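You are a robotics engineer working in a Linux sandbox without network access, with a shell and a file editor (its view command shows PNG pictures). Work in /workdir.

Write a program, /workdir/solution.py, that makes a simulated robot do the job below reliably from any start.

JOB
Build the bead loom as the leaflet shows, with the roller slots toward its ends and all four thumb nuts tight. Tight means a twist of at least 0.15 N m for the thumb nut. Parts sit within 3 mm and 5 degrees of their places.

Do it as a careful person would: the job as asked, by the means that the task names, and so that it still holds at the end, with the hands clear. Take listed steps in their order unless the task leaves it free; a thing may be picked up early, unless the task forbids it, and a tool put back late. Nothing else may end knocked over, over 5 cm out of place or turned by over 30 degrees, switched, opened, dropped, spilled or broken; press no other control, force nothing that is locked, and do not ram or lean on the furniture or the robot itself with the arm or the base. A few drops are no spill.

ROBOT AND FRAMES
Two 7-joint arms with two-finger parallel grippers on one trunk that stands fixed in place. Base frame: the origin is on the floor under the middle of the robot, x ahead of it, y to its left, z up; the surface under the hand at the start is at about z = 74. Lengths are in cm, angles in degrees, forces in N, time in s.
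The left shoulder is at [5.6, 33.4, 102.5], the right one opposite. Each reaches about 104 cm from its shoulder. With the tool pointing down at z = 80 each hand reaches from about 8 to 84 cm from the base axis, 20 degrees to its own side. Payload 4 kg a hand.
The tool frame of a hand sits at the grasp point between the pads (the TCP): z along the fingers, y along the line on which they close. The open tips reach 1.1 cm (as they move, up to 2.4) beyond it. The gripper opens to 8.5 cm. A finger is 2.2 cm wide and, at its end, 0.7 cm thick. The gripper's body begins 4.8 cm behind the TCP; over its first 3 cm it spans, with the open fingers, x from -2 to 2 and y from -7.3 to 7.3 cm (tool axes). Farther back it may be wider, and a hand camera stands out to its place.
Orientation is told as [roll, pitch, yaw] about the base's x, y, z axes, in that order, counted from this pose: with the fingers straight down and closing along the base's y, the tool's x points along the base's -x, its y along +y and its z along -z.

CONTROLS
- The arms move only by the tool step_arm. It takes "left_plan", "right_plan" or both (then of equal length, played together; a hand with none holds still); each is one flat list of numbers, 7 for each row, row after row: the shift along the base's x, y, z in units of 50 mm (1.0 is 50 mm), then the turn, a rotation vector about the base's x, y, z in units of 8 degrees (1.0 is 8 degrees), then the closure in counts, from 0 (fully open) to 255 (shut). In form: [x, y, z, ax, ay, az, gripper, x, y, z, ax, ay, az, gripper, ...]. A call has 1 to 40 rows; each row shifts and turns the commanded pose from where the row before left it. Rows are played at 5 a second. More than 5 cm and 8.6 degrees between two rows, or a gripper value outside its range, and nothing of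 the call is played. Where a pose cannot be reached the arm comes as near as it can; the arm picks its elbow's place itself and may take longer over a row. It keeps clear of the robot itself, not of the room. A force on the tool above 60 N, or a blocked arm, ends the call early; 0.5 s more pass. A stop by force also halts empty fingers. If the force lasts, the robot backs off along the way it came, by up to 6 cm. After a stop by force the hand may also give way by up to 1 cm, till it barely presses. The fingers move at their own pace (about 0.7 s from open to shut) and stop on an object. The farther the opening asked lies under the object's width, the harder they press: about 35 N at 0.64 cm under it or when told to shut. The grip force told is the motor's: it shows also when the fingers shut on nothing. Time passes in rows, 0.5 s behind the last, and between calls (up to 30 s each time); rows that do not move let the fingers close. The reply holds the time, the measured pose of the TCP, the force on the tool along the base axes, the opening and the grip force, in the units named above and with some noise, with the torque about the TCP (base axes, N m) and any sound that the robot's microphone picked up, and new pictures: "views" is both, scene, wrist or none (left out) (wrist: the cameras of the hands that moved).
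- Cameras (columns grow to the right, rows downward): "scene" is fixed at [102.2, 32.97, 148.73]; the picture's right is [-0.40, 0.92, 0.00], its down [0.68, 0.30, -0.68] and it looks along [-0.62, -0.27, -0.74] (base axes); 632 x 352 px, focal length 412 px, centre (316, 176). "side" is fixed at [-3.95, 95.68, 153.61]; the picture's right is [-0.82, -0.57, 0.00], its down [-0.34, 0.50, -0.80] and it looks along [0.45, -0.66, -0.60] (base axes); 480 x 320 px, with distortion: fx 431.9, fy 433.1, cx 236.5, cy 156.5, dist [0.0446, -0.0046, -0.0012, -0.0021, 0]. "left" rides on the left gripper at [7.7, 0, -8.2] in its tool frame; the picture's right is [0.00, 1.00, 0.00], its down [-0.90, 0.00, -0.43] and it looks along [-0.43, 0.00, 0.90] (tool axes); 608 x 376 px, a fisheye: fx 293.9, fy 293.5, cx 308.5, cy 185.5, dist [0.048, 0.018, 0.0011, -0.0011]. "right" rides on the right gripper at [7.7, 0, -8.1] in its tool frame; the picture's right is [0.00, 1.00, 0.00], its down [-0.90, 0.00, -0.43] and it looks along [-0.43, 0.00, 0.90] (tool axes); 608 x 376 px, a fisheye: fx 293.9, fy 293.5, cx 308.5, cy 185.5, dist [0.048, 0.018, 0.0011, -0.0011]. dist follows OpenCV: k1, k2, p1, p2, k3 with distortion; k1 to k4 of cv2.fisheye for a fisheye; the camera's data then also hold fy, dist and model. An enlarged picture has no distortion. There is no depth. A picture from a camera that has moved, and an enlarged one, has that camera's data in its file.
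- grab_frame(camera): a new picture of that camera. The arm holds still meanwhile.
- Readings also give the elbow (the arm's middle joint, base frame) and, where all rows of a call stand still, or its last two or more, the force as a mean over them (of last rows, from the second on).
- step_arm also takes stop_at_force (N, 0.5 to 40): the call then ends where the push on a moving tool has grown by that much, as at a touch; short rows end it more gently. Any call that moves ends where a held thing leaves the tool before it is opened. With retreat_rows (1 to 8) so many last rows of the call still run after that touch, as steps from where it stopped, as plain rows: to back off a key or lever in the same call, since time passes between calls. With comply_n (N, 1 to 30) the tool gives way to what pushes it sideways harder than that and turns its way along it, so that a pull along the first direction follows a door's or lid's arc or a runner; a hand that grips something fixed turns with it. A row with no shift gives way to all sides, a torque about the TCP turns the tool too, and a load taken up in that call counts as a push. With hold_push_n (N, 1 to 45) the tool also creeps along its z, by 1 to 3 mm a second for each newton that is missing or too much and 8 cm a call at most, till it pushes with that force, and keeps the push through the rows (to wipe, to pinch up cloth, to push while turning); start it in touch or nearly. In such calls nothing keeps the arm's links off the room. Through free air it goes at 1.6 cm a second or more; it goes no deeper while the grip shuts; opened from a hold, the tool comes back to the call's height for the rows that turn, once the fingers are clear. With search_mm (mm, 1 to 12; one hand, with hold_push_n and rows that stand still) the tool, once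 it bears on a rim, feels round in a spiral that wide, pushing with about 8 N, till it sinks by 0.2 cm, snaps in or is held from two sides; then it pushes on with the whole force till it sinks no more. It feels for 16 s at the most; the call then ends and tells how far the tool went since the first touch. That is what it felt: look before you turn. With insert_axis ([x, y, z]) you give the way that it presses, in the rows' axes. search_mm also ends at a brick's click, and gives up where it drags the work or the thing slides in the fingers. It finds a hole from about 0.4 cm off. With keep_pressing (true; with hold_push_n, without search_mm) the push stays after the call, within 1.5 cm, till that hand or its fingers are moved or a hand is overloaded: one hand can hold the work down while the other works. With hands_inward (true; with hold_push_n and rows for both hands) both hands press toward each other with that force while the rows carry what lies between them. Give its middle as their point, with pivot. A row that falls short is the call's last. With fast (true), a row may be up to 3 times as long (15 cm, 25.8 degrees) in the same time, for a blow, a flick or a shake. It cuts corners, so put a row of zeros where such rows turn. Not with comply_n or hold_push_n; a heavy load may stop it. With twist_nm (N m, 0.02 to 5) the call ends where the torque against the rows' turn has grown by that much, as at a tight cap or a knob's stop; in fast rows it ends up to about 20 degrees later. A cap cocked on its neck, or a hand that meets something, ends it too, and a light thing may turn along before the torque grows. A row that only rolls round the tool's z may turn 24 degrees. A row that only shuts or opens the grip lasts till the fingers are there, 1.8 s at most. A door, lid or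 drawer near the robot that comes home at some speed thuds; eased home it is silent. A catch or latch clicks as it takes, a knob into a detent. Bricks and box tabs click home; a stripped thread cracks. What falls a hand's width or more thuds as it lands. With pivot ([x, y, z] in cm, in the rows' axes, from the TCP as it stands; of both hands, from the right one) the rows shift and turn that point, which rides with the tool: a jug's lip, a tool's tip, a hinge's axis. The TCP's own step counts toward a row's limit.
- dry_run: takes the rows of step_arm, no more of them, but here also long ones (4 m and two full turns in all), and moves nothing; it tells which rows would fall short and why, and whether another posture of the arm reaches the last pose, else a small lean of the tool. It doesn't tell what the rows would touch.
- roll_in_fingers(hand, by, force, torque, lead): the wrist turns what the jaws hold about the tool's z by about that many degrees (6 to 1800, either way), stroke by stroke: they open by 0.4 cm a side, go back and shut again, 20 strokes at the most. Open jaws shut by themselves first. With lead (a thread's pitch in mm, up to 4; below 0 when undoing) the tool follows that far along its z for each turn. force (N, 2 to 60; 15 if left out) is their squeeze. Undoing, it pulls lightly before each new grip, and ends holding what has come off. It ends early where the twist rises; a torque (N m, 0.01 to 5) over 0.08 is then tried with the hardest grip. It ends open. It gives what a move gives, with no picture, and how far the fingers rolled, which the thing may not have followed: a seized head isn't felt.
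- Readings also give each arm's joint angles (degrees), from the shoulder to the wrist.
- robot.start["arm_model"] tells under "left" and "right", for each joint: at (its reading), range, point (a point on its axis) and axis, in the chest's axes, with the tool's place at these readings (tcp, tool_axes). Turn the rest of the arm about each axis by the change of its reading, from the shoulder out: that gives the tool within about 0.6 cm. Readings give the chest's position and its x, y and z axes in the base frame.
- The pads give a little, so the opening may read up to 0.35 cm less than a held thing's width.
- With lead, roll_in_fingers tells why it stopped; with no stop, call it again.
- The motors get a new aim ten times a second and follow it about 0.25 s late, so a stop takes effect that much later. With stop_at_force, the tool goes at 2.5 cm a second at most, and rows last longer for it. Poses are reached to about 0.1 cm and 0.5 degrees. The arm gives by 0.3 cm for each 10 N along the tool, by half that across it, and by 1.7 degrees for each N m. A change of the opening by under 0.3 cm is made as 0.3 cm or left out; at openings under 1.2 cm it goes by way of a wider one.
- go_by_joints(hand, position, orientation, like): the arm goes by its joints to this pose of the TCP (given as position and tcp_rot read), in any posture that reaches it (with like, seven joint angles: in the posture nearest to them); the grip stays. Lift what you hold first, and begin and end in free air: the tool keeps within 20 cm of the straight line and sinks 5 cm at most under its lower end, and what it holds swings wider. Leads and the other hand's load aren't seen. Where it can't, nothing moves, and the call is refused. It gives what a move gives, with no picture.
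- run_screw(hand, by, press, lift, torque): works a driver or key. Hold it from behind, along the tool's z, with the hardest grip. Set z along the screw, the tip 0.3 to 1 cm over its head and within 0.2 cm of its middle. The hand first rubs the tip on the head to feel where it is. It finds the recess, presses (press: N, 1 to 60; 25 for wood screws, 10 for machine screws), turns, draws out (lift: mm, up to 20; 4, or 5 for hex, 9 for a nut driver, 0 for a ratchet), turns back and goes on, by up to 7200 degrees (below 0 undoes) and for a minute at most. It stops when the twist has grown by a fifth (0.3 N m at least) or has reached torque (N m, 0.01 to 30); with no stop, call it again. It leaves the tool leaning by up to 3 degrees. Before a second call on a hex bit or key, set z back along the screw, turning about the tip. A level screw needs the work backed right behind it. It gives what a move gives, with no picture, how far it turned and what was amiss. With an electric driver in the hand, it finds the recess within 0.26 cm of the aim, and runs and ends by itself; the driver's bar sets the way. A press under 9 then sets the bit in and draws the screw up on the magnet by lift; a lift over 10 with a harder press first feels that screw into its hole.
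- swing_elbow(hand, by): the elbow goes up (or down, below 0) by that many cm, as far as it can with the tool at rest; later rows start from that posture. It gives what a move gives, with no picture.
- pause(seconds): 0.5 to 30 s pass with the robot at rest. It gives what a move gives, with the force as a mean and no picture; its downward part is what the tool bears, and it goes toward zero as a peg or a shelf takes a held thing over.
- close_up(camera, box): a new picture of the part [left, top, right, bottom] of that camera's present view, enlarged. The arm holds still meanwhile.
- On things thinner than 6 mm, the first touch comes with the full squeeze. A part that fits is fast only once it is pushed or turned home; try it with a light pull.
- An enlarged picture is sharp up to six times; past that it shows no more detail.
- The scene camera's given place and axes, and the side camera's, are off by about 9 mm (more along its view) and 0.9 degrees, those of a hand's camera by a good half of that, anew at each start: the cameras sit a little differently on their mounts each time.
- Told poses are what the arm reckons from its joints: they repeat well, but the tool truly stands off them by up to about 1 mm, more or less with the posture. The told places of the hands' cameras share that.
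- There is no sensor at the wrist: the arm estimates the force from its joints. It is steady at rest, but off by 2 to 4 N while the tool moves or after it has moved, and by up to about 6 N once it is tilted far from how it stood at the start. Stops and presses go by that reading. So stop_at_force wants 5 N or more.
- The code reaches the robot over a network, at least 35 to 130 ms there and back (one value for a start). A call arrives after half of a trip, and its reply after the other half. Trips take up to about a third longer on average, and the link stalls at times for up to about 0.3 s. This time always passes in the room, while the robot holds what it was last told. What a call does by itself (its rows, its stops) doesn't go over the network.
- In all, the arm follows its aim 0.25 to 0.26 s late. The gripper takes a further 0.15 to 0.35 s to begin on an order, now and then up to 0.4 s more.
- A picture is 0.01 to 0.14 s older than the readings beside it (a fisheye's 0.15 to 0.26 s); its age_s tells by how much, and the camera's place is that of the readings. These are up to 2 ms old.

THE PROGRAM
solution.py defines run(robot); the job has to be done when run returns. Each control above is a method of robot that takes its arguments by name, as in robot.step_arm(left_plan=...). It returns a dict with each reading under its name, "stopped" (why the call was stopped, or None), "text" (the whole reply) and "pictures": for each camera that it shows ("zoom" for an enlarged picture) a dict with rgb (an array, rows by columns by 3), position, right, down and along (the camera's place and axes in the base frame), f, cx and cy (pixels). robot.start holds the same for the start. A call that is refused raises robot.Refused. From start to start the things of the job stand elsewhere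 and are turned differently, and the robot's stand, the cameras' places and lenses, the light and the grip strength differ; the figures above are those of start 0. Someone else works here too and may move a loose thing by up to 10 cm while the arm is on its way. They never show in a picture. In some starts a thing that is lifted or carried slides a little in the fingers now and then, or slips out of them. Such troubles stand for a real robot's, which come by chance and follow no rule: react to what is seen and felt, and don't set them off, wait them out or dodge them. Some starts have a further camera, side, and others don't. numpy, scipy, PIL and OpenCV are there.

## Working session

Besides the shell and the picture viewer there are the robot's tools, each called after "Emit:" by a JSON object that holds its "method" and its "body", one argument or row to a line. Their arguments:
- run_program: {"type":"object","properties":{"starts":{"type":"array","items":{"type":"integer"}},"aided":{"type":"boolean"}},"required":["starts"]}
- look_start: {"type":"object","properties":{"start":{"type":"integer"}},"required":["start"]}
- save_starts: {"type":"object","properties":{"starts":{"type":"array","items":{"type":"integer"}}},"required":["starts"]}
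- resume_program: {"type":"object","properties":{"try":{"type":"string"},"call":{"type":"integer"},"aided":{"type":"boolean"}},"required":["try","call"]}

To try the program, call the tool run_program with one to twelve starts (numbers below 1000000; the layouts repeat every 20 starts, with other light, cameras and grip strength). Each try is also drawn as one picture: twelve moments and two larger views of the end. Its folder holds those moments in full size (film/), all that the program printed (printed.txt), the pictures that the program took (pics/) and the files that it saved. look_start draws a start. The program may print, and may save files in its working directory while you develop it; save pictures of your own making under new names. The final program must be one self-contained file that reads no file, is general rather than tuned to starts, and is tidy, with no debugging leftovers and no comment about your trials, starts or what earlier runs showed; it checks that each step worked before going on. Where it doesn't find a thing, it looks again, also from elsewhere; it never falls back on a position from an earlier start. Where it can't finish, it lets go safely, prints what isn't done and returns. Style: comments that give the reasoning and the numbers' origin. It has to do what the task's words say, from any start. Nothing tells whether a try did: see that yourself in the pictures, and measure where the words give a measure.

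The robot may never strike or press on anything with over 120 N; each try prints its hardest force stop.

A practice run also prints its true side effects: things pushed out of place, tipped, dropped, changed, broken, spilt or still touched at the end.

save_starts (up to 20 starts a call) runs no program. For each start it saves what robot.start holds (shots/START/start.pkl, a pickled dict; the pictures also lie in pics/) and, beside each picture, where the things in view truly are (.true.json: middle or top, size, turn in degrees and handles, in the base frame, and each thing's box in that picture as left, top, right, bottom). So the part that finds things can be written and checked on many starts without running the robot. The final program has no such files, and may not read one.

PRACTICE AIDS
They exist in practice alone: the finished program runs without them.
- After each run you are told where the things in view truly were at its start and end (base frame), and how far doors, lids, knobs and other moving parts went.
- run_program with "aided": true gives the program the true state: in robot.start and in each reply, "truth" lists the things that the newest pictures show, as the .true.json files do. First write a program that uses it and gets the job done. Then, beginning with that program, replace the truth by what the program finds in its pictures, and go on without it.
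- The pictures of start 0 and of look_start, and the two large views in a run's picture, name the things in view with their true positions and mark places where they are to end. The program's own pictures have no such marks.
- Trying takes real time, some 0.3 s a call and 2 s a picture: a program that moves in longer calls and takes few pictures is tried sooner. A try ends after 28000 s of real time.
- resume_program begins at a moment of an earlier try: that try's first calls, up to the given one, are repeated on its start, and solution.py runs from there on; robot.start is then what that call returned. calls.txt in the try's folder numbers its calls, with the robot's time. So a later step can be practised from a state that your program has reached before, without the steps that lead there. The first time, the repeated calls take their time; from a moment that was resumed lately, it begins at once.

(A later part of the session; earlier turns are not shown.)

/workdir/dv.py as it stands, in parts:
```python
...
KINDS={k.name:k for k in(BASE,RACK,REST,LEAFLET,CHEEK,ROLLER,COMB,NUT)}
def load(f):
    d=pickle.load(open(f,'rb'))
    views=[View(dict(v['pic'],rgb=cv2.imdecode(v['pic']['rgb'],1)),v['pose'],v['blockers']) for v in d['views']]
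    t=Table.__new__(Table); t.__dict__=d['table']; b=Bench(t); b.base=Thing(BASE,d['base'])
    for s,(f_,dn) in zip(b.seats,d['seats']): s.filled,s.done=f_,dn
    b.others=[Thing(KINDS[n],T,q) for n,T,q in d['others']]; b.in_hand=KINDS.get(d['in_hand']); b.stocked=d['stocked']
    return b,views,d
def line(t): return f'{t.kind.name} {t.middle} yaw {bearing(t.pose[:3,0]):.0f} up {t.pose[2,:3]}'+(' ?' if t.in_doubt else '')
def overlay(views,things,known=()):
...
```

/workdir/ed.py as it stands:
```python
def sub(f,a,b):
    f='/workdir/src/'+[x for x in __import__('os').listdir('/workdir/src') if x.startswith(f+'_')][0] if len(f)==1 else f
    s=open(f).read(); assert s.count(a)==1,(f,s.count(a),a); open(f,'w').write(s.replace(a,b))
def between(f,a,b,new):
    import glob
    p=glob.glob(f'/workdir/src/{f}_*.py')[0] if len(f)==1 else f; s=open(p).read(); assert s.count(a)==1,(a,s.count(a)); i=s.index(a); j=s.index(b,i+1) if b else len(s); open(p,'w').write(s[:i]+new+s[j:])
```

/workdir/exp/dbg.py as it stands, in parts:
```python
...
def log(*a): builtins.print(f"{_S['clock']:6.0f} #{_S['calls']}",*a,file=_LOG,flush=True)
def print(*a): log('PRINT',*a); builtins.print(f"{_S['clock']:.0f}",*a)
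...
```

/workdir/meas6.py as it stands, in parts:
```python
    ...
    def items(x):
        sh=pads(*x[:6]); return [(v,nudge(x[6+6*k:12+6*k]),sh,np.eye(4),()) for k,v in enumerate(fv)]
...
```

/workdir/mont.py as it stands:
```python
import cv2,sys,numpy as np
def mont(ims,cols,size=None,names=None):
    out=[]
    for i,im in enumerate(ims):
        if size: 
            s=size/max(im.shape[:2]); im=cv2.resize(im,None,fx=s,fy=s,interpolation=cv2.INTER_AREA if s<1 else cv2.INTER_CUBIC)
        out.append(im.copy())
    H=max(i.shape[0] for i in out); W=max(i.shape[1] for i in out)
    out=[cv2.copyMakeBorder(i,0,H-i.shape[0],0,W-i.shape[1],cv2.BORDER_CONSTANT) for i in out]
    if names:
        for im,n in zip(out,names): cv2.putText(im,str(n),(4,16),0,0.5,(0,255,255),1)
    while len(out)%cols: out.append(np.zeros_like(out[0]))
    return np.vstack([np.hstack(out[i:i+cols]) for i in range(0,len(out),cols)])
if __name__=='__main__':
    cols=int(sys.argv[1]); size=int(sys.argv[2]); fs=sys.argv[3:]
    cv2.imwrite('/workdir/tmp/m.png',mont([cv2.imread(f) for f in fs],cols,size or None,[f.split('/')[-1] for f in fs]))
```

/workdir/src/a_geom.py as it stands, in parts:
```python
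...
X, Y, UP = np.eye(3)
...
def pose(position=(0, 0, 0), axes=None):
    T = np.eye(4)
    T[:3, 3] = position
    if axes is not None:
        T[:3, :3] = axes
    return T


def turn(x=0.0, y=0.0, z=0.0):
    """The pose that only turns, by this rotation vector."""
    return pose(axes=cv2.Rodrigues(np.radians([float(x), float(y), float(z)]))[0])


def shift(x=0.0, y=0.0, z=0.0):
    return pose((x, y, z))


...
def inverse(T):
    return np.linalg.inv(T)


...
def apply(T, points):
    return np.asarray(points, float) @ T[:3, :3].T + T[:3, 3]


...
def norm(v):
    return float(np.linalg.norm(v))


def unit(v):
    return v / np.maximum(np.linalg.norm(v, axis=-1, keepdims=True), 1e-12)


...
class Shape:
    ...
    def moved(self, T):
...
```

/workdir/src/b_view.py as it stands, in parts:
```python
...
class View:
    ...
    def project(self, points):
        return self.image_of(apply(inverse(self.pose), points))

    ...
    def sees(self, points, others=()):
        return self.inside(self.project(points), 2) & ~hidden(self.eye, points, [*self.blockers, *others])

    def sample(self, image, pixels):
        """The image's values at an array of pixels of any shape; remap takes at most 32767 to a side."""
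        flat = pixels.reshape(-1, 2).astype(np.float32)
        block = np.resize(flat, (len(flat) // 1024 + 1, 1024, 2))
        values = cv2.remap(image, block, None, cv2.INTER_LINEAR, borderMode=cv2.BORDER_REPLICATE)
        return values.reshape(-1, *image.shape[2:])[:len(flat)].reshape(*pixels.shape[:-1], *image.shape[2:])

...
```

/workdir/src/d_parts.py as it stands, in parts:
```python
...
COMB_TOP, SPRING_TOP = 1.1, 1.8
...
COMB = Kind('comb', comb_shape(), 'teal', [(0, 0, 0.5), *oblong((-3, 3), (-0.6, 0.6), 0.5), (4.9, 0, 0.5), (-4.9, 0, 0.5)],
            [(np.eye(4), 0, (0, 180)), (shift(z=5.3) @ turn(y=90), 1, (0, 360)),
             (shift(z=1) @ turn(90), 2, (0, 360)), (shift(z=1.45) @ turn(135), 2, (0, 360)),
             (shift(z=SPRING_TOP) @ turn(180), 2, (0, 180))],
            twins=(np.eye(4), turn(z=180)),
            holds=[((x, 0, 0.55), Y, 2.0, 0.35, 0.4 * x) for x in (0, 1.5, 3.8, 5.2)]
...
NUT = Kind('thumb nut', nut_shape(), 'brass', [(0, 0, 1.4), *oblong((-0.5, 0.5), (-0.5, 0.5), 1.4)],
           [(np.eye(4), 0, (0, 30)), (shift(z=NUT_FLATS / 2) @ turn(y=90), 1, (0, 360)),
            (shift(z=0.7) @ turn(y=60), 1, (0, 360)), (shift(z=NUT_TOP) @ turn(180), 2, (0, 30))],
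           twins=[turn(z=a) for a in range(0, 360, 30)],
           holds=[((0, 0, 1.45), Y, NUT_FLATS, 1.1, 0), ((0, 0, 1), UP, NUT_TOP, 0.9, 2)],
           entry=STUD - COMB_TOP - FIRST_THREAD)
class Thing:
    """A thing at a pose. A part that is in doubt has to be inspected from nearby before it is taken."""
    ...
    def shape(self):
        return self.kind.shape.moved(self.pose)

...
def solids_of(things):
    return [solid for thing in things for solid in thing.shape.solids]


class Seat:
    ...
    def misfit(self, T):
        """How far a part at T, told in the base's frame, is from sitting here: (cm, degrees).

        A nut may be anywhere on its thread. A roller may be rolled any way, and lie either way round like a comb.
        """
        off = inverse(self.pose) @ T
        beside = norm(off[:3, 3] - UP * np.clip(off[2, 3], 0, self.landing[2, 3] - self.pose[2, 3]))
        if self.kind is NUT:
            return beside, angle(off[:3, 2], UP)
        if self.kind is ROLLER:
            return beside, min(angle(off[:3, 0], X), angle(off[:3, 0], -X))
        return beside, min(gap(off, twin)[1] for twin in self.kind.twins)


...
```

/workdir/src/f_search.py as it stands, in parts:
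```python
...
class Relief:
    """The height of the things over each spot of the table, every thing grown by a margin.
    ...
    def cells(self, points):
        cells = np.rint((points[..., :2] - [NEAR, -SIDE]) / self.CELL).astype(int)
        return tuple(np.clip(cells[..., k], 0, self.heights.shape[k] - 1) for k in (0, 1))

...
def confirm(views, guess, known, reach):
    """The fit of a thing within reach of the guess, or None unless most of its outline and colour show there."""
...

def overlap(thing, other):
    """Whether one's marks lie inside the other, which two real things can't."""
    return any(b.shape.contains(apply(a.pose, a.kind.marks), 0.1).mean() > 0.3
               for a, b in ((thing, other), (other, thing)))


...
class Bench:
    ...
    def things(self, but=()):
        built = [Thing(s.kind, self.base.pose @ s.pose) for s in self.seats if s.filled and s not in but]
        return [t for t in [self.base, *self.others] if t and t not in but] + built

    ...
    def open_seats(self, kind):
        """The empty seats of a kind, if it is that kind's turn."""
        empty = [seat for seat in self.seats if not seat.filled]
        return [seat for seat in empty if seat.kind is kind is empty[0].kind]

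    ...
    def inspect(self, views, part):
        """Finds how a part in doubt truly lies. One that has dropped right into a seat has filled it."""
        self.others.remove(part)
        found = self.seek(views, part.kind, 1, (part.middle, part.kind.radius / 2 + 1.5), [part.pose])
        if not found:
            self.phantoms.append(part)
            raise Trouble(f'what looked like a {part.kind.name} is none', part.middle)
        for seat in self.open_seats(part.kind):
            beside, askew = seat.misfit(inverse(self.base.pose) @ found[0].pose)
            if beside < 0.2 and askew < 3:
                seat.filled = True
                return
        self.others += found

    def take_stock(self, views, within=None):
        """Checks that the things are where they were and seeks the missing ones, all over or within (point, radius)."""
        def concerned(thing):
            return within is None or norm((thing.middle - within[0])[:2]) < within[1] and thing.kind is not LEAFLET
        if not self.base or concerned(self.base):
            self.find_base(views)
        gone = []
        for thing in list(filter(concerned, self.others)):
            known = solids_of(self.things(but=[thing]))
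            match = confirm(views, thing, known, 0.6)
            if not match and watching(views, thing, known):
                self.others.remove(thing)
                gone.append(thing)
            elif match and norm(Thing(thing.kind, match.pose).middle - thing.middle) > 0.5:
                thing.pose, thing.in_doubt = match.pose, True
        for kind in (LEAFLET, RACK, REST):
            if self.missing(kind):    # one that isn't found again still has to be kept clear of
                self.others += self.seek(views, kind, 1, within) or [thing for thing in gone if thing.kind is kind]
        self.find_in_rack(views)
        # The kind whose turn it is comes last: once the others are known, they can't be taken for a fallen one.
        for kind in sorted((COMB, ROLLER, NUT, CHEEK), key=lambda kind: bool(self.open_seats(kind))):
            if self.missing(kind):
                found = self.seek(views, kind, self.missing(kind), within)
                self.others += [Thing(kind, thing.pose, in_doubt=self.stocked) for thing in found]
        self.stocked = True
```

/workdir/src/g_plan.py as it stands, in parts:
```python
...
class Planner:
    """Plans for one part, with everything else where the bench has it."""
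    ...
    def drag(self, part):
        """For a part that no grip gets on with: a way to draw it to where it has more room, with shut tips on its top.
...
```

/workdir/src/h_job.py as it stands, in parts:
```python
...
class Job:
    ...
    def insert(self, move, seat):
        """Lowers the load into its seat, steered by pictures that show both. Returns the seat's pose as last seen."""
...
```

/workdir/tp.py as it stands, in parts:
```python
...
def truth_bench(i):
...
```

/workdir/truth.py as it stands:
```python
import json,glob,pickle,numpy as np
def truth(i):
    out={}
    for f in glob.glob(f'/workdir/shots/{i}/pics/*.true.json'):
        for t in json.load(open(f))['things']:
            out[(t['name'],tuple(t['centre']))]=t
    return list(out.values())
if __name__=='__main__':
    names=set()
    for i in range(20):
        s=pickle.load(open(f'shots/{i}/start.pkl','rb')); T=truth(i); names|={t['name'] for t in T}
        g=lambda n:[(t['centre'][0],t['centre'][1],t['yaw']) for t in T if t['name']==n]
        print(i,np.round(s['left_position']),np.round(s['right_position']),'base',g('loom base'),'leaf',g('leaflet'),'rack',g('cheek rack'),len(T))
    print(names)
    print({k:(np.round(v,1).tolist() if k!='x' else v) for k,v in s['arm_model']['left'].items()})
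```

View /workdir/tmp/m.png

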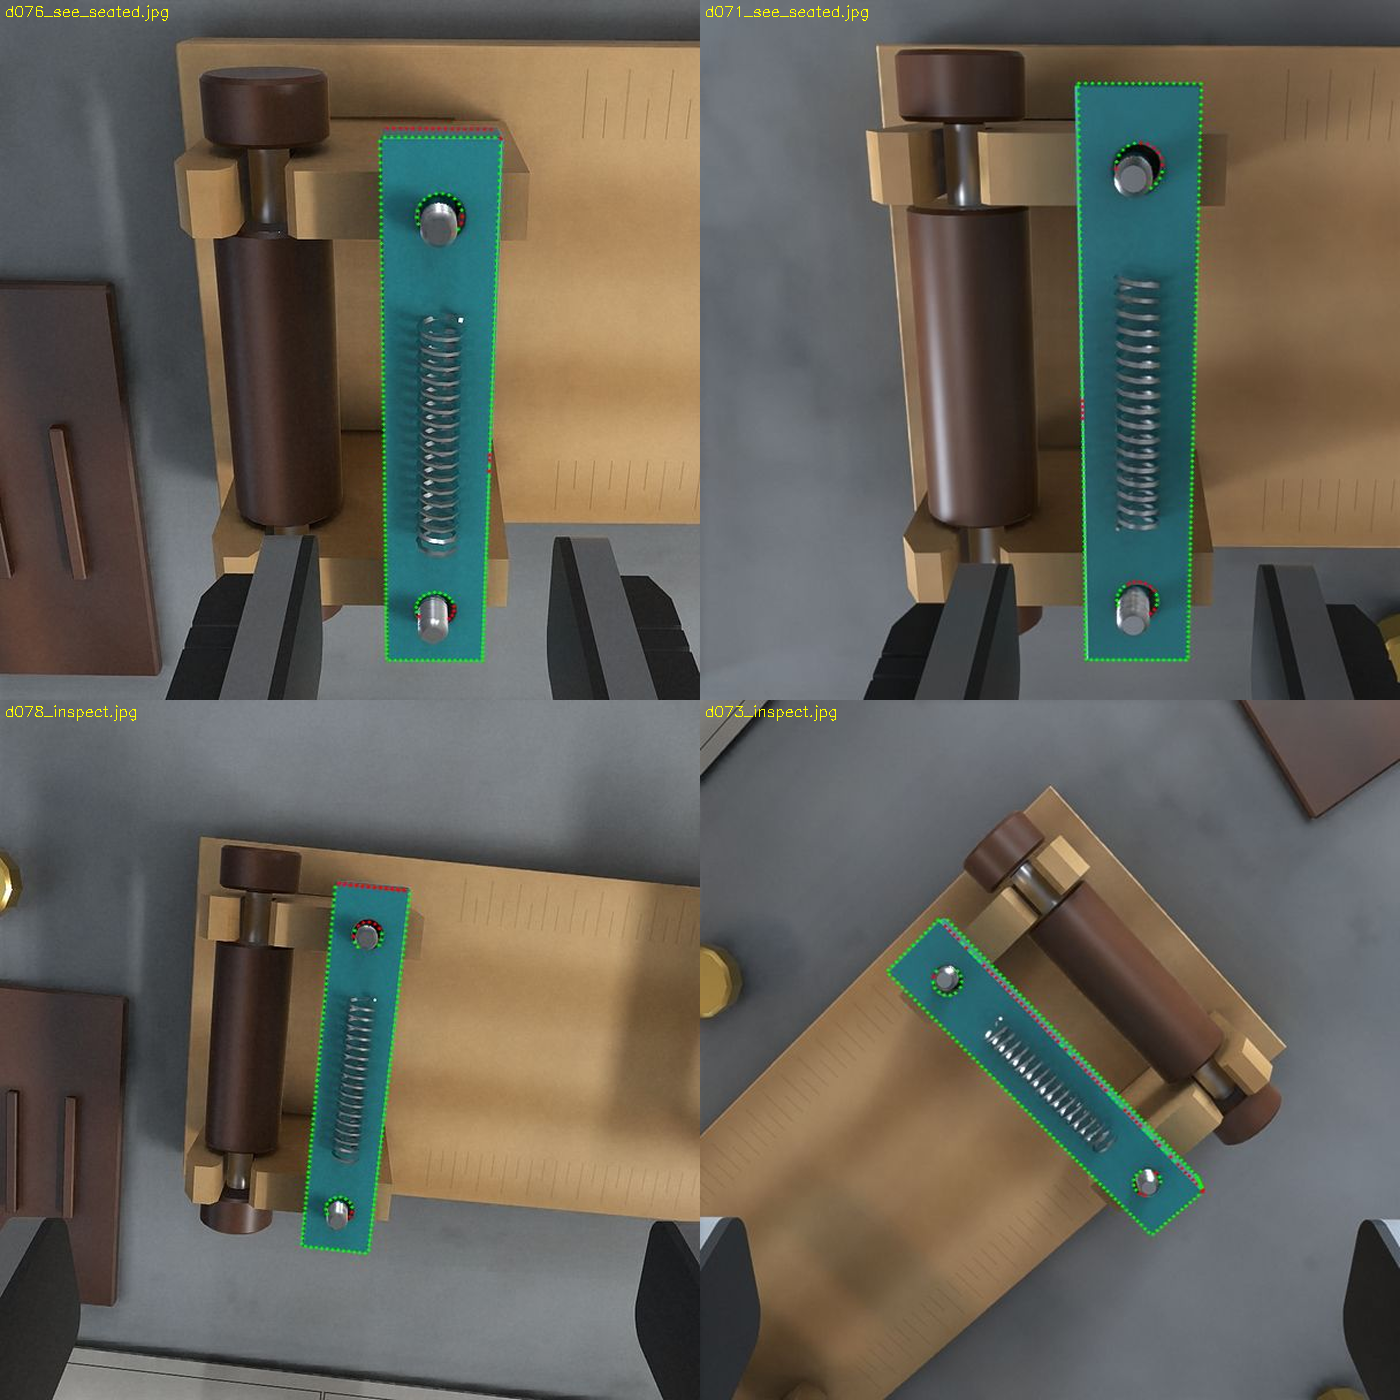

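```bash
cd /workdir && cat > tmp/st.py <<'E'
import re,glob,numpy as np,sys
np.set_printoptions(precision=2,suppress=True,linewidth=200)
D={}
for f in glob.glob(f'/workdir/runs/{sys.argv[1]}*/log.txt'):
    k=None
    for l in open(f):
        m=re.search(r'see_seated (left|right) (.*)@',l)
        if m: k=m[2]
        m=re.search(r'  see_seated \[(.*)\] sh',l)
        if m: D.setdefault(k,[]).append(np.array(m[1].split(),float))
for k,v in D.items():
    v=np.array(v); print(k,len(v)); print(' min',v.min(0)); print(' med',np.median(v,0)); print(' max',v.max(0))
    if k=='comb': print(v[np.argsort(v[:,2])])
E
python3 tmp/st.py 021; grep -n "tighten\|seated \[\|TWIST\|see_loom" runs/021_start7/log.txt | grep -v "see_seated \[" | sed -n '95,150p' | cut -c1-200
```

```text
cheek 40
 min [-0.08 -0.04 -0.04 -0.42 -0.31 -0.46]
 med [-0.01  0.01  0.03  0.   -0.01 -0.07]
 max [0.06 0.05 0.11 0.75 0.33 0.42]
roller 40
 min [-0.14 -0.11 -0.02 -1.92 -0.58 -0.76]
 med [ 0.02 -0.01  0.04 -0.49  0.04 -0.02]
 max [0.13 0.12 0.11 0.87 0.52 0.48]
comb 22
 min [-0.1  -0.08 -0.29 -0.6  -2.07 -0.37]
 med [-0.01  0.01 -0.06  0.08 -0.17  0.03]
 max [0.1  0.08 0.03 1.1  0.57 0.35]
[[ 0.03  0.03 -0.29 -0.13 -1.63  0.15]
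 [-0.05  0.07 -0.26 -0.27 -2.07 -0.13]
 [-0.1  -0.01 -0.12  0.08 -0.69  0.04]
 [-0.    0.08 -0.11  0.43 -0.46  0.01]
 [ 0.03  0.01 -0.1  -0.5  -0.34 -0.35]
 [-0.07  0.01 -0.1   0.33  0.36  0.2 ]
 [-0.02 -0.01 -0.1   0.09  0.31  0.05]
 [-0.01  0.01 -0.08  0.19 -0.44  0.35]
 [ 0.02  0.03 -0.08  0.14 -0.25  0.08]
 [ 0.03 -0.04 -0.08  0.08  0.15  0.11]
 [-0.02  0.   -0.07 -0.21 -0.3  -0.15]
 [-0.02 -0.02 -0.05  1.1   0.44 -0.24]
 [-0.01 -0.01 -0.05  0.   -0.08 -0.37]
 [ 0.    0.01 -0.04  0.    0.12 -0.19]
 [-0.08 -0.08 -0.03  0.06  0.16  0.02]
 [ 0.02 -0.04 -0.02  0.13 -0.39  0.04]
 [-0.04  0.03 -0.01  0.14  0.1  -0.23]
 [ 0.05  0.06 -0.01 -0.09  0.03 -0.19]
 [-0.03  0.04  0.   -0.52  0.25  0.21]
 [-0.01 -0.02  0.    0.16 -0.73  0.28]
 [ 0.1   0.01  0.    0.12 -0.32  0.08]
 [ 0.07 -0.01  0.03 -0.6   0.57 -0.14]]
thumb nut 427
 min [ -0.11  -0.09  -0.37  -0.58  -0.33 -23.05]
 med [ 0.    0.02 -0.02  0.02  0.08  1.64]
 max [ 0.13  0.11  0.33  0.67  0.65 23.13]
335:  1228 #561    see_loom [-0.1   0.02 -0.1   0.05 -0.03 -0.89] sh 0.86 n 344 d156
337:  1228 #561   seated [ 0.01  0.04  0.42  0.14  0.2  -7.31]
339:  1244 #569    see_loom [ 0.05  0.01 -0.06  0.04 -0.02 -0.01] sh 0.89 n 336 d158
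341:  1244 #569   seated [ 0.01  0.05  0.35  0.15  0.23 -7.72]
343:  1261 #577    see_loom [ 0.06  0.   -0.06  0.04  0.02  0.13] sh 0.83 n 339 d160
345:  1261 #577   seated [ 0.    0.04  0.28  0.19  0.11 -7.56]
347:  1276 #585    see_loom [-0.04 -0.06 -0.01  0.01 -0.04  0.09] sh 0.86 n 330 d162
349:  1276 #585   seated [ 0.01  0.04  0.21  0.01  0.14 -7.55]
351:  1292 #593    see_loom [-0.02  0.04 -0.03  0.02  0.02 -0.05] sh 0.86 n 333 d164
353:  1292 #593   seated [ 0.    0.05  0.16  0.25  0.15 -7.45]
355:  1306 #601    see_loom [-0.05 -0.1  -0.1   0.01  0.    0.52] sh 0.85 n 330 d166
357:  1306 #601   seated [ 0.    0.04  0.07  0.17  0.17 -7.49]
359:  1321 #609    see_loom [-0.04  0.14 -0.02  0.12  0.08 -0.17] sh 0.90 n 328 d168
361:  1321 #609   seated [ 0.02  0.04  0.04  0.21  0.11 -7.41]
362:  1326 #613     step_arm {'twist_nm': 0.2} ['stopped in row 2 (right hand): TWIST'] [54.2, 6.41, 86.34] [3.0, 1.1, -0.7] 2.6
364:  1330 #617    see_loom [ 0.05 -0.03 -0.02  0.07  0.08 -0.34] sh 0.91 n 325 d170
366:  1330 #617   seated [ 0.    0.03 -0.    0.01 -0.04  7.46]
367:  1335 #620     step_arm {'twist_nm': 0.2} ['stopped in row 3 (right hand): TWIST'] [54.15, 6.37, 86.32] [-0.2, -0.3, -1.1] 2.6
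375:  1364 #638    see_loom [ 0.02 -0.05 -0.01  0.12  0.01 -0.45] sh 0.90 n 548 d175
377:  1369 #641    see_loom [0.04 0.07 0.03 0.17 0.01 0.17] sh 0.82 n 405 d177
381:  1381 #645 tighten right thumb nut@[-9.2  4. ]
383:  1386 #648    see_loom [-0.    0.08 -0.06 -0.04  0.1   0.08] sh 0.79 n 373 d178
385:  1386 #648   seated [-0.01 -0.01  0.55 -0.21  0.09 15.26]
387:  1400 #656    see_loom [-0.03  0.09 -0.04 -0.11  0.15 -0.37] sh 0.77 n 397 d180
389:  1400 #656   seated [ -0.01   0.01   0.44  -0.46  -0.09 -14.33]
391:  1415 #664    see_loom [ 0.14  0.13 -0.   -0.06 -0.   -0.25] sh 0.78 n 392 d182
393:  1415 #664   seated [ -0.01  -0.04   0.45  -0.28   0.03 -13.86]
395:  1432 #672    see_loom [ 0.    0.02  0.01  0.01  0.04 -0.73] sh 0.78 n 388 d184
397:  1432 #672   seated [ -0.    -0.01   0.34  -0.18   0.02 -12.84]
398:  1442 #676     step_arm {'twist_nm': 0.2} ['stopped in row 9 (right hand): TWIST'] [45.68, -11.82, 86.72] [1.4, -0.2, -1.3] 2.6
400:  1447 #680    see_loom [-0.06  0.12 -0.04 -0.01  0.05  0.13] sh 0.77 n 382 d186
402:  1447 #680   seated [-0.03 -0.06  0.35 -0.24  0.07 -5.05]
404:  1463 #688    see_loom [-0.01  0.03  0.01 -0.03  0.08 -0.31] sh 0.79 n 383 d188
406:  1463 #688   seated [ 0.    0.02  0.19 -0.36  0.   -4.87]
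408:  1479 #696    see_loom [ 0.07  0.03  0.03 -0.01  0.07 -0.55] sh 0.81 n 387 d190
410:  1479 #696   seated [-0.   -0.    0.14 -0.27  0.03 -4.31]
412:  1496 #704    see_loom [-0.07  0.13 -0.05 -0.17  0.13 -0.18] sh 0.74 n 390 d192
414:  1496 #704   seated [-0.02 -0.02  0.1  -0.52 -0.01 -4.15]
416:  1511 #712    see_loom [-0.01  0.1  -0.05 -0.01  0.09 -0.62] sh 0.78 n 378 d194
418:  1511 #712   seated [-0.01  0.    0.02 -0.27 -0.08 -3.18]
419:  1518 #716     step_arm {'twist_nm': 0.2} ['stopped in row 7 (right hand): TWIST'] [45.16, -11.73, 86.28] [-0.9, -2.0, -0.2] 2.6
421:  1522 #720    see_loom [-0.03 -0.03 -0.14  0.02 -0.03 -0.07] sh 0.76 n 375 d196
423:  1522 #720   seated [ -0.    -0.02   0.08  -0.26  -0.15 -17.55]
424:  1527 #723     step_arm {'twist_nm': 0.2} ['stopped in row 3 (right hand): TWIST'] [45.08, -11.72, 86.32] [2.1, -1.5, 0.7] 2.6
427:  1540 #730    see_loom [-0.01 -0.12  0.07  0.11 -0.04  0.27] sh 0.81 n 643 d198
429:  1540 #730   seated [-0.14 -0.01 -0.   -0.21  0.14 -0.76]
432:  1546 #733    see_loom [ 0.09  0.07  0.05 -0.1  -0.   -0.15] sh 0.87 n 582 d200
434:  1546 #733   seated [ 0.12  0.09  0.01 -0.8   0.15 -0.28]
```

```bash
cd /workdir && ls runs/021*/insp*; cat > tmp/sp.py <<'E'
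import sys; sys.path.insert(0,'/workdir')
from dv import *
ims=[]
for f in sorted(glob.glob('/workdir/runs/021*/insp*')):
    b,views,d=load(f); p=b.others[d['part']]
    if p.kind is not COMB: continue
    known=solids_of(b.things(but=[p])); m=confirm(views,p,known,0.5); print(f,line(p),m and m.share)
    if not m: continue
    T=m.pose
    for name,TT in(('as is',T),('flip',T@shift(z=1.1)@turn(180))):
        L=apply(TT,[(x,0,1.45) for x in np.arange(-2,2,0.05)])
        for v in views:
            seen=v.sees(L,[*known,COMB.shape.moved(TT).solids[0]]); t=v.sample(v.tones,v.project(L)); df=np.linalg.norm(np.diff(t,axis=0),axis=1)
            print('   ',name,'px/cm %.0f'%(v.focal[0]/norm(v.eye-T[:3,3])),'seen %.2f'%seen.mean(),'busy %.1f %.1f'%(df.mean(),np.median(df)))
    ims+=overlay(views,[Thing(COMB,T)],known)
cv2.imwrite('/workdir/tmp/m.png',mont(ims,3,450))
E
python3 tmp/sp.py
```

```text
runs/021_start0/insp0172.pkl
runs/021_start10/insp0592.pkl
runs/021_start12/insp0504.pkl
runs/021_start2/insp0249.pkl
runs/021_start2/insp0276.pkl
runs/021_start3/insp0167.pkl
runs/021_start3/insp0218.pkl
runs/021_start7/insp0163.pkl
runs/021_start7/insp0267.pkl
runs/021_start7/insp0294.pkl
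/workdir/runs/021_start2/insp0249.pkl comb [51.44 -0.15 82.56] yaw 0 up [0.   0.01 1.  ] ? 0.8379501104354858
    as is px/cm 30 seen 1.00 busy 25.2 25.4
    as is px/cm 30 seen 1.00 busy 26.9 22.3
    as is px/cm 30 seen 1.00 busy 28.2 24.8
    flip px/cm 30 seen 0.00 busy 33.5 32.3
    flip px/cm 30 seen 0.00 busy 43.3 41.8
    flip px/cm 30 seen 0.00 busy 11.4 10.4
/workdir/runs/021_start2/insp0276.pkl comb [ 36.   -16.    79.35] yaw 117 up [1. 0. 0.] ? 0.7923322916030884
    as is px/cm 30 seen 0.00 busy 0.7 0.2
    as is px/cm 30 seen 1.00 busy 1.6 0.4
    as is px/cm 30 seen 1.00 busy 0.2 0.2
    flip px/cm 30 seen 1.00 busy 5.2 2.8
    flip px/cm 30 seen 0.00 busy 1.1 0.3
    flip px/cm 30 seen 0.00 busy 2.3 0.5
/workdir/runs/021_start7/insp0267.pkl comb [ 50.48 -11.93  82.65] yaw 1 up [ 0.   -0.03 -1.  ] ? 0.6814450025558472
    as is px/cm 31 seen 0.00 busy 23.4 22.5
    as is px/cm 31 seen 0.00 busy 2.4 2.2
    as is px/cm 31 seen 0.00 busy 44.4 43.0
    flip px/cm 31 seen 1.00 busy 23.1 18.8
    flip px/cm 31 seen 1.00 busy 34.3 36.9
    flip px/cm 31 seen 1.00 busy 51.1 44.8
/workdir/runs/021_start7/insp0294.pkl comb [ 37.   -12.    79.29] yaw 117 up [1. 0. 0.] ? 0.8954893946647644
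    as is px/cm 31 seen 0.00 busy 3.5 1.3
    as is px/cm 30 seen 1.00 busy 0.5 0.4
    as is px/cm 30 seen 1.00 busy 1.1 0.3
    flip px/cm 31 seen 1.00 busy 1.8 1.0
    flip px/cm 30 seen 0.00 busy 0.9 0.4
    flip px/cm 30 seen 0.00 busy 0.8 0.4
```

View /workdir/tmp/m.png

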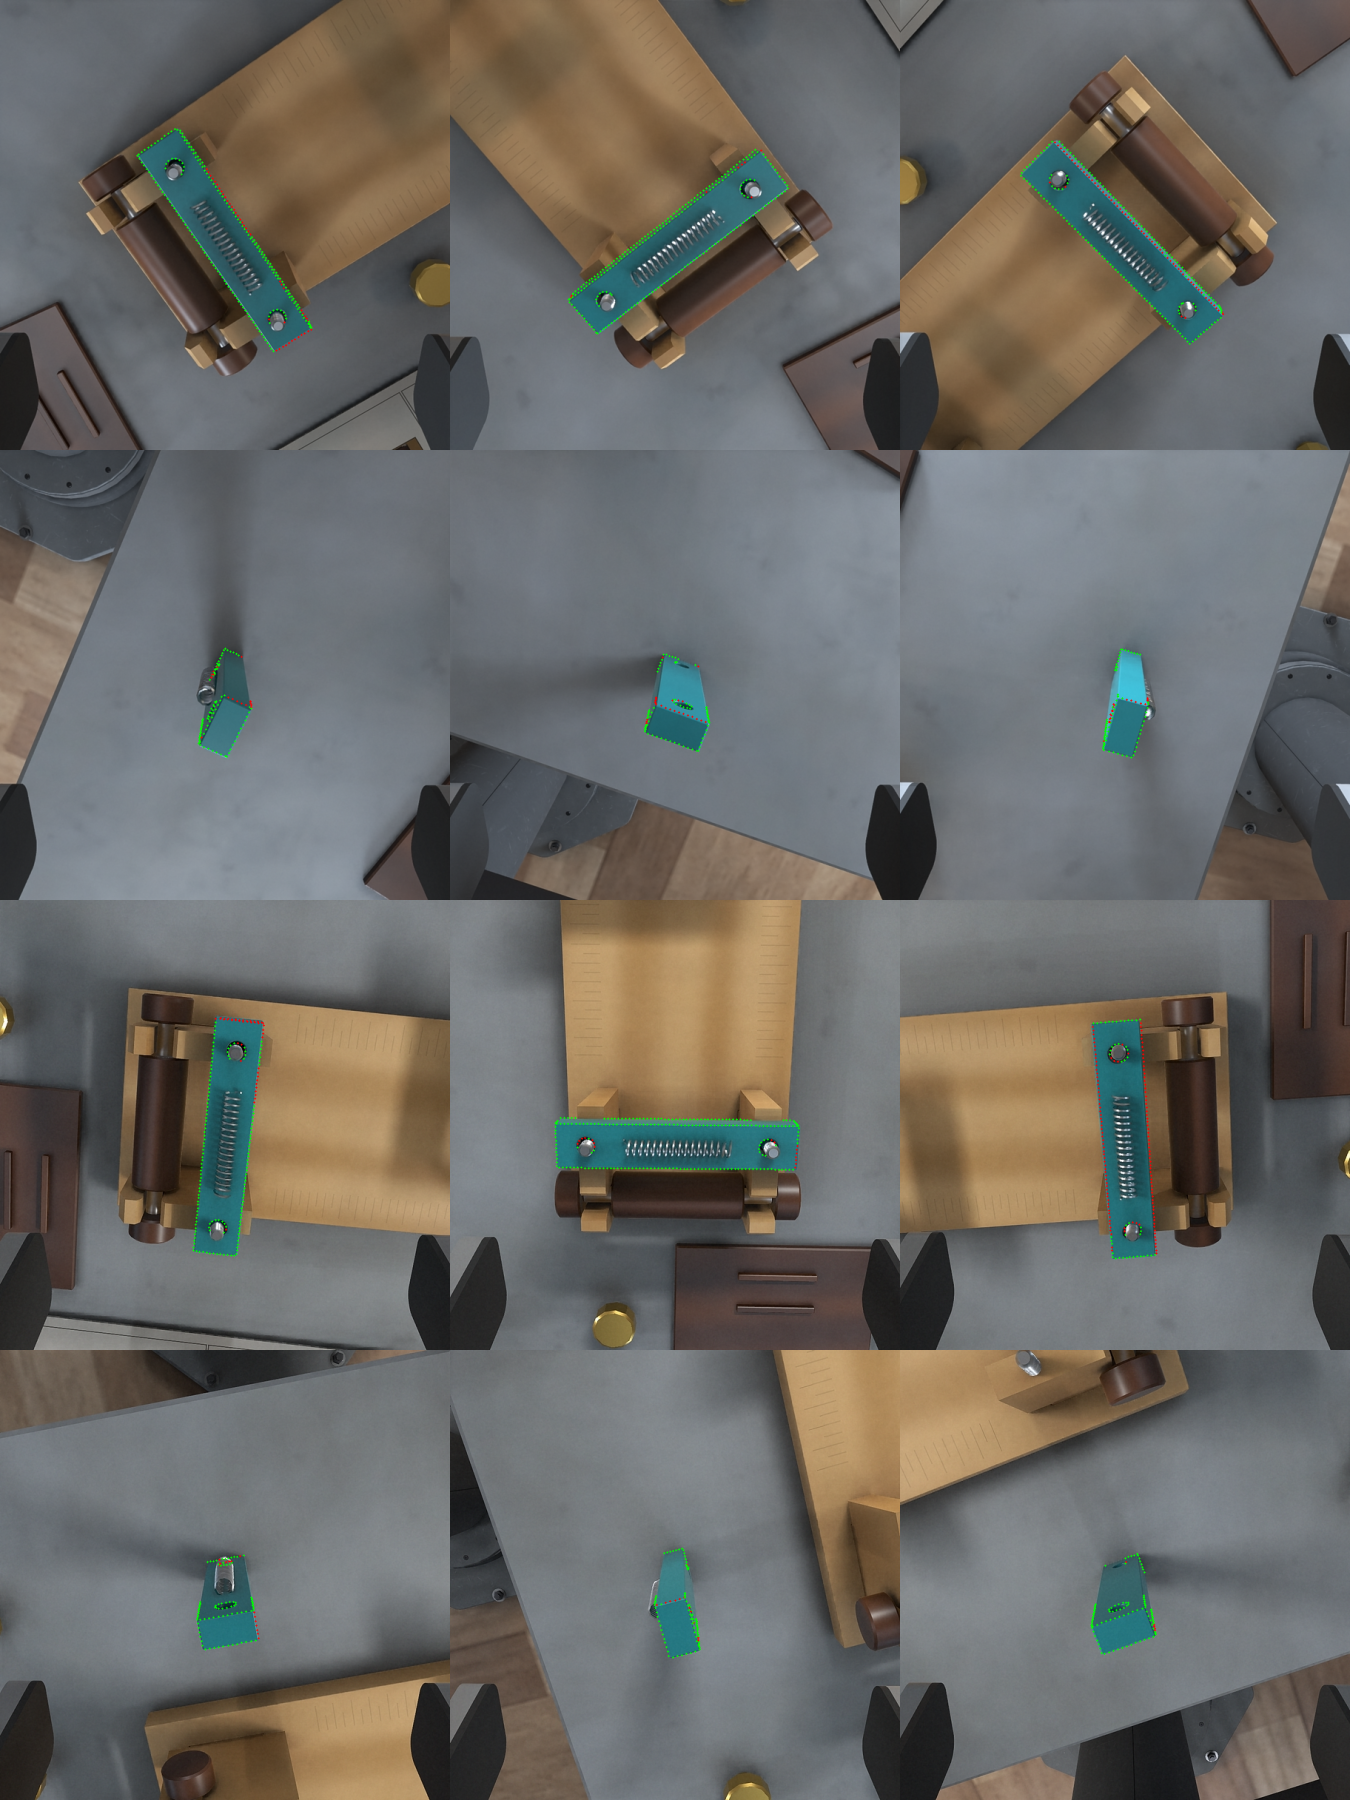

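```bash
cd /workdir && cat > tmp/sp.py <<'E'
import sys; sys.path.insert(0,'/workdir')
from dv import *
from itertools import product
for f in sorted(glob.glob('/workdir/runs/021*/insp*')):
    b,views,d=load(f); p=b.others[d['part']]
    if p.kind is not COMB: continue
    known=solids_of(b.things(but=[p])); m=confirm(views,p,known,0.5); print(f,line(p),m and m.share)
    if not m: continue
    T=m.pose
    for name,TT in(('as is',T),('flip',T@shift(z=1.1)@turn(180))):
        L=apply(TT,[(x,y,COMB_TOP) for x,y in product(np.arange(-2,2,0.1),np.arange(-.6,.61,.1))])
        for v in views:
            seen=v.sees(L,known); t=v.sample(v.tones,v.project(L)); r=t[:,0]/t[:,1]
            print('   ',name,'facing %.2f'%(unit(v.eye-TT[:3,3])@TT[:3,2]),'seen %.2f'%seen.mean(),'ratio %.3f std %.3f'%(r.mean(),r.std()))
E
python3 tmp/sp.py
```

```text
/workdir/runs/021_start2/insp0249.pkl comb [51.44 -0.15 82.56] yaw 0 up [0.   0.01 1.  ] ? 0.8379501104354858
    as is facing 0.98 seen 1.00 ratio 0.792 std 0.085
    as is facing 0.98 seen 1.00 ratio 0.793 std 0.097
    as is facing 0.97 seen 1.00 ratio 0.764 std 0.109
    flip facing -0.97 seen 1.00 ratio 0.791 std 0.090
    flip facing -0.97 seen 1.00 ratio 0.792 std 0.102
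    flip facing -0.97 seen 1.00 ratio 0.766 std 0.117
/workdir/runs/021_start2/insp0276.pkl comb [ 36.   -16.    79.35] yaw 117 up [1. 0. 0.] ? 0.7923322916030884
    as is facing -0.07 seen 1.00 ratio 0.757 std 0.031
    as is facing 0.24 seen 1.00 ratio 0.642 std 0.011
    as is facing 0.08 seen 1.00 ratio 0.736 std 0.010
    flip facing 0.12 seen 1.00 ratio 0.894 std 0.072
    flip facing -0.20 seen 1.00 ratio 0.608 std 0.022
    flip facing -0.04 seen 1.00 ratio 0.593 std 0.010
/workdir/runs/021_start7/insp0267.pkl comb [ 50.48 -11.93  82.65] yaw 1 up [ 0.   -0.03 -1.  ] ? 0.6814450025558472
    as is facing -0.97 seen 1.00 ratio 0.723 std 0.106
    as is facing -0.96 seen 1.00 ratio 0.717 std 0.134
    as is facing -0.97 seen 1.00 ratio 0.741 std 0.116
    flip facing 0.97 seen 1.00 ratio 0.723 std 0.106
    flip facing 0.96 seen 1.00 ratio 0.738 std 0.120
    flip facing 0.98 seen 1.00 ratio 0.737 std 0.117
/workdir/runs/021_start7/insp0294.pkl comb [ 37.   -12.    79.29] yaw 117 up [1. 0. 0.] ? 0.8954893946647644
    as is facing -0.22 seen 1.00 ratio 0.694 std 0.055
    as is facing 0.09 seen 1.00 ratio 0.854 std 0.007
    as is facing 0.25 seen 1.00 ratio 0.762 std 0.008
    flip facing 0.26 seen 1.00 ratio 0.894 std 0.086
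    flip facing -0.04 seen 1.00 ratio 0.659 std 0.045
    flip facing -0.21 seen 1.00 ratio 0.706 std 0.057
```

```bash
cd /workdir && cat > tmp/e1.py <<'E'
import sys; sys.path.insert(0,'/workdir')
from ed import *
sub('d','''        A nut may be anywhere on its thread. A roller may be rolled any way, and lie either way round like a comb.
        """
        off = inverse(self.pose) @ T
        beside = norm(off[:3, 3] - UP * np.clip(off[2, 3], 0, self.landing[2, 3] - self.pose[2, 3]))''',
'''        Nothing sinks below its seat: 0.3 cm that way are the error in depth of a look from above. A nut may be
        anywhere on its thread. A roller may be rolled any way, and lie either way round like a comb.
        """
        off = inverse(self.pose) @ T
        beside = norm(off[:3, 3] - UP * np.clip(off[2, 3], -0.3, self.landing[2, 3] - self.pose[2, 3]))''')
sub('f','''def overlap(thing, other):''','''def spring_side(views, T, known):
    """A comb's bar fits as well upside down. Of the two poses this is the one that has the spring on the mottled face.

    The ratio of red to green strays by 0.1 over the coils and by 0.01 over the bare bar, in light as in shade.
    """
    def mottle(T):
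        face = apply(T, [(x, y, COMB_TOP) for x, y in product(np.linspace(-2, 2, 41), np.linspace(-0.6, 0.6, 13))])
        score = 0
        for view in views:
            red, green, _ = view.sample(view.tones, view.project(face)).T
            facing = max(unit(view.eye - T[:3, 3]) @ T[:3, 2], 0)
            score += facing * view.sees(face, known).all() * (np.std(red / green) - 0.04)
        return score
    return max((T, T @ shift(z=COMB_TOP) @ turn(180)), key=mottle)


def overlap(thing, other):''')
between('f','''        for seat in self.open_seats(part.kind):
            beside, askew''','''    def take_stock''','''        part = found[0]
        if part.kind is COMB:
            part.pose = spring_side(views, part.pose, solids_of(self.things()))
        for seat in self.open_seats(part.kind):
            beside, askew = seat.misfit(inverse(self.base.pose) @ part.pose)
            if beside < 0.2 and askew < 3:
                seat.filled, seat.done = True, part.kind is not NUT
                return
        self.others.append(part)

''')
E
python3 tmp/e1.py && (python3 tf.py 1 comb > tmp/o1.txt & python3 tf.py 2 comb > tmp/o2.txt; wait; cat tmp/o1.txt tmp/o2.txt)
```

```text
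0 comb fl2 [42. -8. 75.] [8.3/45/45 f1] OK 8.4/45/45 3s
1 comb fl2 [ 48. -16.  75.] FAIL takes [] 0s
2 comb fl2 [ 39. -24.  75.] [10.2/45/45 f1] OK 8.4/40/50 2s
3 comb fl2 [ 35. -13.  75.] [10.2/40/50 f1] OK 8.3/45/45 1s
4 comb fl2 [ 44. -27.  75.] [8.6/35/55 f1] OK 8.3/45/45 2s
5 comb fl0 [ 42. -17.  74.] OK 0.2/0/0 1s
6 comb fl2 [ 34. -28.  75.] [8.4/45/45 f1] OK 9.2/55/35 2s
7 comb fl2 [50. -8. 77.] [10.3/45/45 f1] OK 9.8/45/45 2s
8 comb fl0 [ 39. -10.  74.] OK 4.6/5/5 0s
9 comb fl0 [ 55. -27.  74.] OK 0.0/0/0 0s
10 comb fl2 [ 29. -13.  75.] [8.3/45/45 f1] OK 10.0/35/55 2s
11 comb fl2 [ 42. -26.  75.] [9.0/40/50 f1] OK 8.4/40/50 2s
12 comb fl2 [ 27. -22.  75.] [8.3/45/45 f1] OK 8.4/40/50 2s
13 comb fl0 [54. -1. 76.] OK 2.0/0/0 0s
14 comb fl0 [ 42. -23.  74.] OK 0.2/0/0 0s
15 comb fl2 [ 49. -12.  75.] FAIL takes [] 0s
16 comb fl2 [ 38. -22.  75.] [0.0/0/0 f2] [8.3/45/45 f1] OK 9.2/40/50 3s
17 comb fl2 [ 35. -13.  75.] [15.4/35/55 f1] OK 8.3/45/45 2s
18 comb fl2 [ 39. -43.  75.] [8.4/50/40 f1] OK 9.9/45/45 2s
19 comb fl2 [ 33. -26.  75.] [13.4/35/55 f1] OK 8.4/40/50 2s
0 comb fl2 [47. 18. 75.] [10.1/45/45 f1] OK 8.3/45/45 3s
1 comb fl2 [62. -1. 77.] [12.9/35/55 f1] OK 16.3/35/55 2s
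2 comb fl2 [ 40. -13.  75.] FAIL takes [] 0s
3 comb fl2 [ 30. -32.  75.] [10.2/40/50 f1] OK 11.0/50/40 1s
4 comb fl2 [ 59. -22.  75.] [10.1/45/45 f1] OK 9.7/35/55 2s
5 comb fl2 [ 42. -32.  75.] [8.3/45/45 f1] OK 8.7/35/55 2s
6 comb fl2 [37. -4. 75.] [11.0/35/55 f1] OK 9.4/45/45 2s
7 comb fl2 [63. -7. 75.] [8.3/45/45 f1] OK 8.3/45/45 2s
8 comb fl0 [ 39. -11.  74.] OK 3.5/0/0 0s
9 comb fl2 [ 52. -28.  75.] [8.6/35/55 f1] OK 8.3/45/45 2s
10 comb fl2 [ 22. -11.  75.] [10.1/45/45 f1] OK 8.7/35/55 2s
11 comb fl2 [ 48. -23.  75.] FAIL takes [] 0s
12 comb fl2 [44. -7. 77.] [14.1/35/55 f1] OK 8.8/50/40 2s
13 comb fl2 [ 65. -12.  75.] [8.9/45/45 f1] OK 10.6/35/55 1s
14 comb fl2 [ 42. -36.  75.] [10.1/45/45 f1] OK 8.3/45/45 2s
15 comb fl2 [44. -8. 75.] [16.7/45/45 f1] OK 8.6/35/55 2s
16 comb fl2 [ 38. -18.  75.] [10.1/45/45 f1] OK 8.4/40/50 2s
17 comb fl2 [ 35. -28.  75.] [8.3/45/45 f1] OK 9.7/50/40 2s
18 comb fl2 [ 41. -15.  75.] [8.4/50/40 f1] OK 8.3/45/45 2s
19 comb fl2 [ 41. -33.  75.] [8.9/40/50 f1] OK 8.4/40/50 2s
```

```bash
cd /workdir && cat > tmp/tv.py <<'E'
import sys; sys.path.insert(0,'/workdir')
from tp import *
ims=[]
for f in sys.argv[1:]:
    i,base,filled,others=pickle.load(open(f,'rb')); b,hands=truth_bench(i); b.base.pose=base
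    for s,q in zip(b.seats,filled): s.filled=q
    b.others=[Thing(KINDS[n],T) for n,T in others]; part=b.others[-1]
    R=Relief(74,b.things()); c=R.cells(part.middle); h=np.clip((R.heights-74)*40+40*(R.heights>74),0,255).astype(np.uint8)
    im=cv2.cvtColor(np.pad(h,100)[c[0]:c[0]+200,c[1]:c[1]+200],cv2.COLOR_GRAY2BGR)
    pl=Planner(b,part,hands,[]); t0=time.time(); dr=pl.drag(part)
    print(f,line(part),dr and (dr[0].side,dr[1][:3,3],dr[2]),round(time.time()-t0,1))
    if dr: cv2.arrowedLine(im,(100,100),(int(100+dr[2][1]*5),int(100+dr[2][0]*5)),(0,0,255),1)
    ims.append(im)
cv2.imwrite('/workdir/tmp/m.png',mont(ims,4,330))
E
python3 tmp/tv.py tmp/tf_*.pkl
```

```text
tmp/tf_0_nut.pkl thumb nut [66.92 -0.16 75.3 ] yaw 109 up [-1.  0.  0.] ('left', array([66.92, -0.16, 78.97]), array([3.06, 7.39, 0.  ])) 0.1
tmp/tf_10_eek.pkl cheek [47.82 28.43 74.6 ] yaw 111 up [0. 1. 0.] ('left', array([47.82, 28.43, 77.57]), array([ 2.12, -2.12,  0.  ])) 0.0
tmp/tf_11_omb.pkl comb [ 47.92 -23.37  75.1 ] yaw -128 up [ 0.    0.71 -0.71] ('right', array([ 47.92, -23.37,  78.52]), array([-2.12,  2.12,  0.  ])) 0.1
tmp/tf_12_omb.pkl comb [ 38.99 -29.3   75.1 ] yaw -98 up [ 0.    0.71 -0.71] ('right', array([ 38.99, -29.3 ,  78.52]), array([-1.15, -2.77,  0.  ])) 0.1
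tmp/tf_14_omb.pkl comb [ 44.42 -20.62  75.1 ] yaw -34 up [ 0.    0.71 -0.71] ('left', array([ 44.42, -20.62,  78.45]), array([-2.77, -1.15,  0.  ])) 0.1
tmp/tf_15_eek.pkl cheek [53.21 26.5  74.6 ] yaw -77 up [ 0. -1.  0.] ('left', array([53.21, 26.5 , 77.57]), array([8., 0., 0.])) 0.1
tmp/tf_15_nut.pkl thumb nut [48.56  7.99 75.3 ] yaw -87 up [-1.  0.  0.] ('left', array([48.56,  7.99, 78.97]), array([-2.12,  2.12,  0.  ])) 0.1
tmp/tf_15_omb.pkl comb [ 48.56 -12.25  75.1 ] yaw 155 up [ 0.    0.71 -0.71] ('left', array([ 48.56, -12.25,  78.51]), array([-5.,  0.,  0.])) 0.1
tmp/tf_16_eek.pkl cheek [44.74  3.34 76.6 ] yaw 138 up [0. 1. 0.] ('left', array([44.74,  3.34, 79.57]), array([-0., -3.,  0.])) 0.1
tmp/tf_16_omb.pkl comb [36.62 -7.66 75.1 ] yaw -96 up [ 0.    0.71 -0.71] ('left', array([36.62, -7.66, 78.52]), array([-2.12,  2.12,  0.  ])) 0.1
tmp/tf_19_eek.pkl cheek [36.64 11.97 74.6 ] yaw 15 up [ 0. -1.  0.] ('right', array([36.64, 11.97, 77.57]), array([-3.06, -7.39,  0.  ])) 0.1
tmp/tf_1_eek.pkl cheek [70.56 20.28 74.6 ] yaw -148 up [ 0. -1.  0.] None 0.0
tmp/tf_1_omb.pkl comb [ 48.46 -16.41  75.1 ] yaw -76 up [ 0.    0.71 -0.71] ('right', array([ 48.46, -16.41,  78.52]), array([-0., -3.,  0.])) 0.1
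tmp/tf_2_eek.pkl cheek [48.7  29.55 74.6 ] yaw -99 up [0. 1. 0.] None 0.0
tmp/tf_2_omb.pkl comb [ 40.45 -13.35  75.1 ] yaw -42 up [ 0.    0.71 -0.71] ('left', array([ 40.45, -13.35,  78.5 ]), array([-2.77, -1.15,  0.  ])) 0.1
tmp/tf_4_ler.pkl roller [ 69.74 -11.61  75.17] yaw -87 up [0. 0. 1.] ('right', array([ 69.74, -11.61,  78.71]), array([1.15, 2.77, 0.  ])) 0.1
tmp/tf_6_eek.pkl cheek [42.44 20.14 74.6 ] yaw -77 up [ 0. -1.  0.] ('right', array([42.44, 20.14, 77.57]), array([-2.77, -1.15,  0.  ])) 0.0
tmp/tf_9_omb.pkl comb [35.12 -8.07 75.1 ] yaw -67 up [ 0.    0.71 -0.71] ('left', array([35.12, -8.07, 78.51]), array([1.15, 2.77, 0.  ])) 0.1
```

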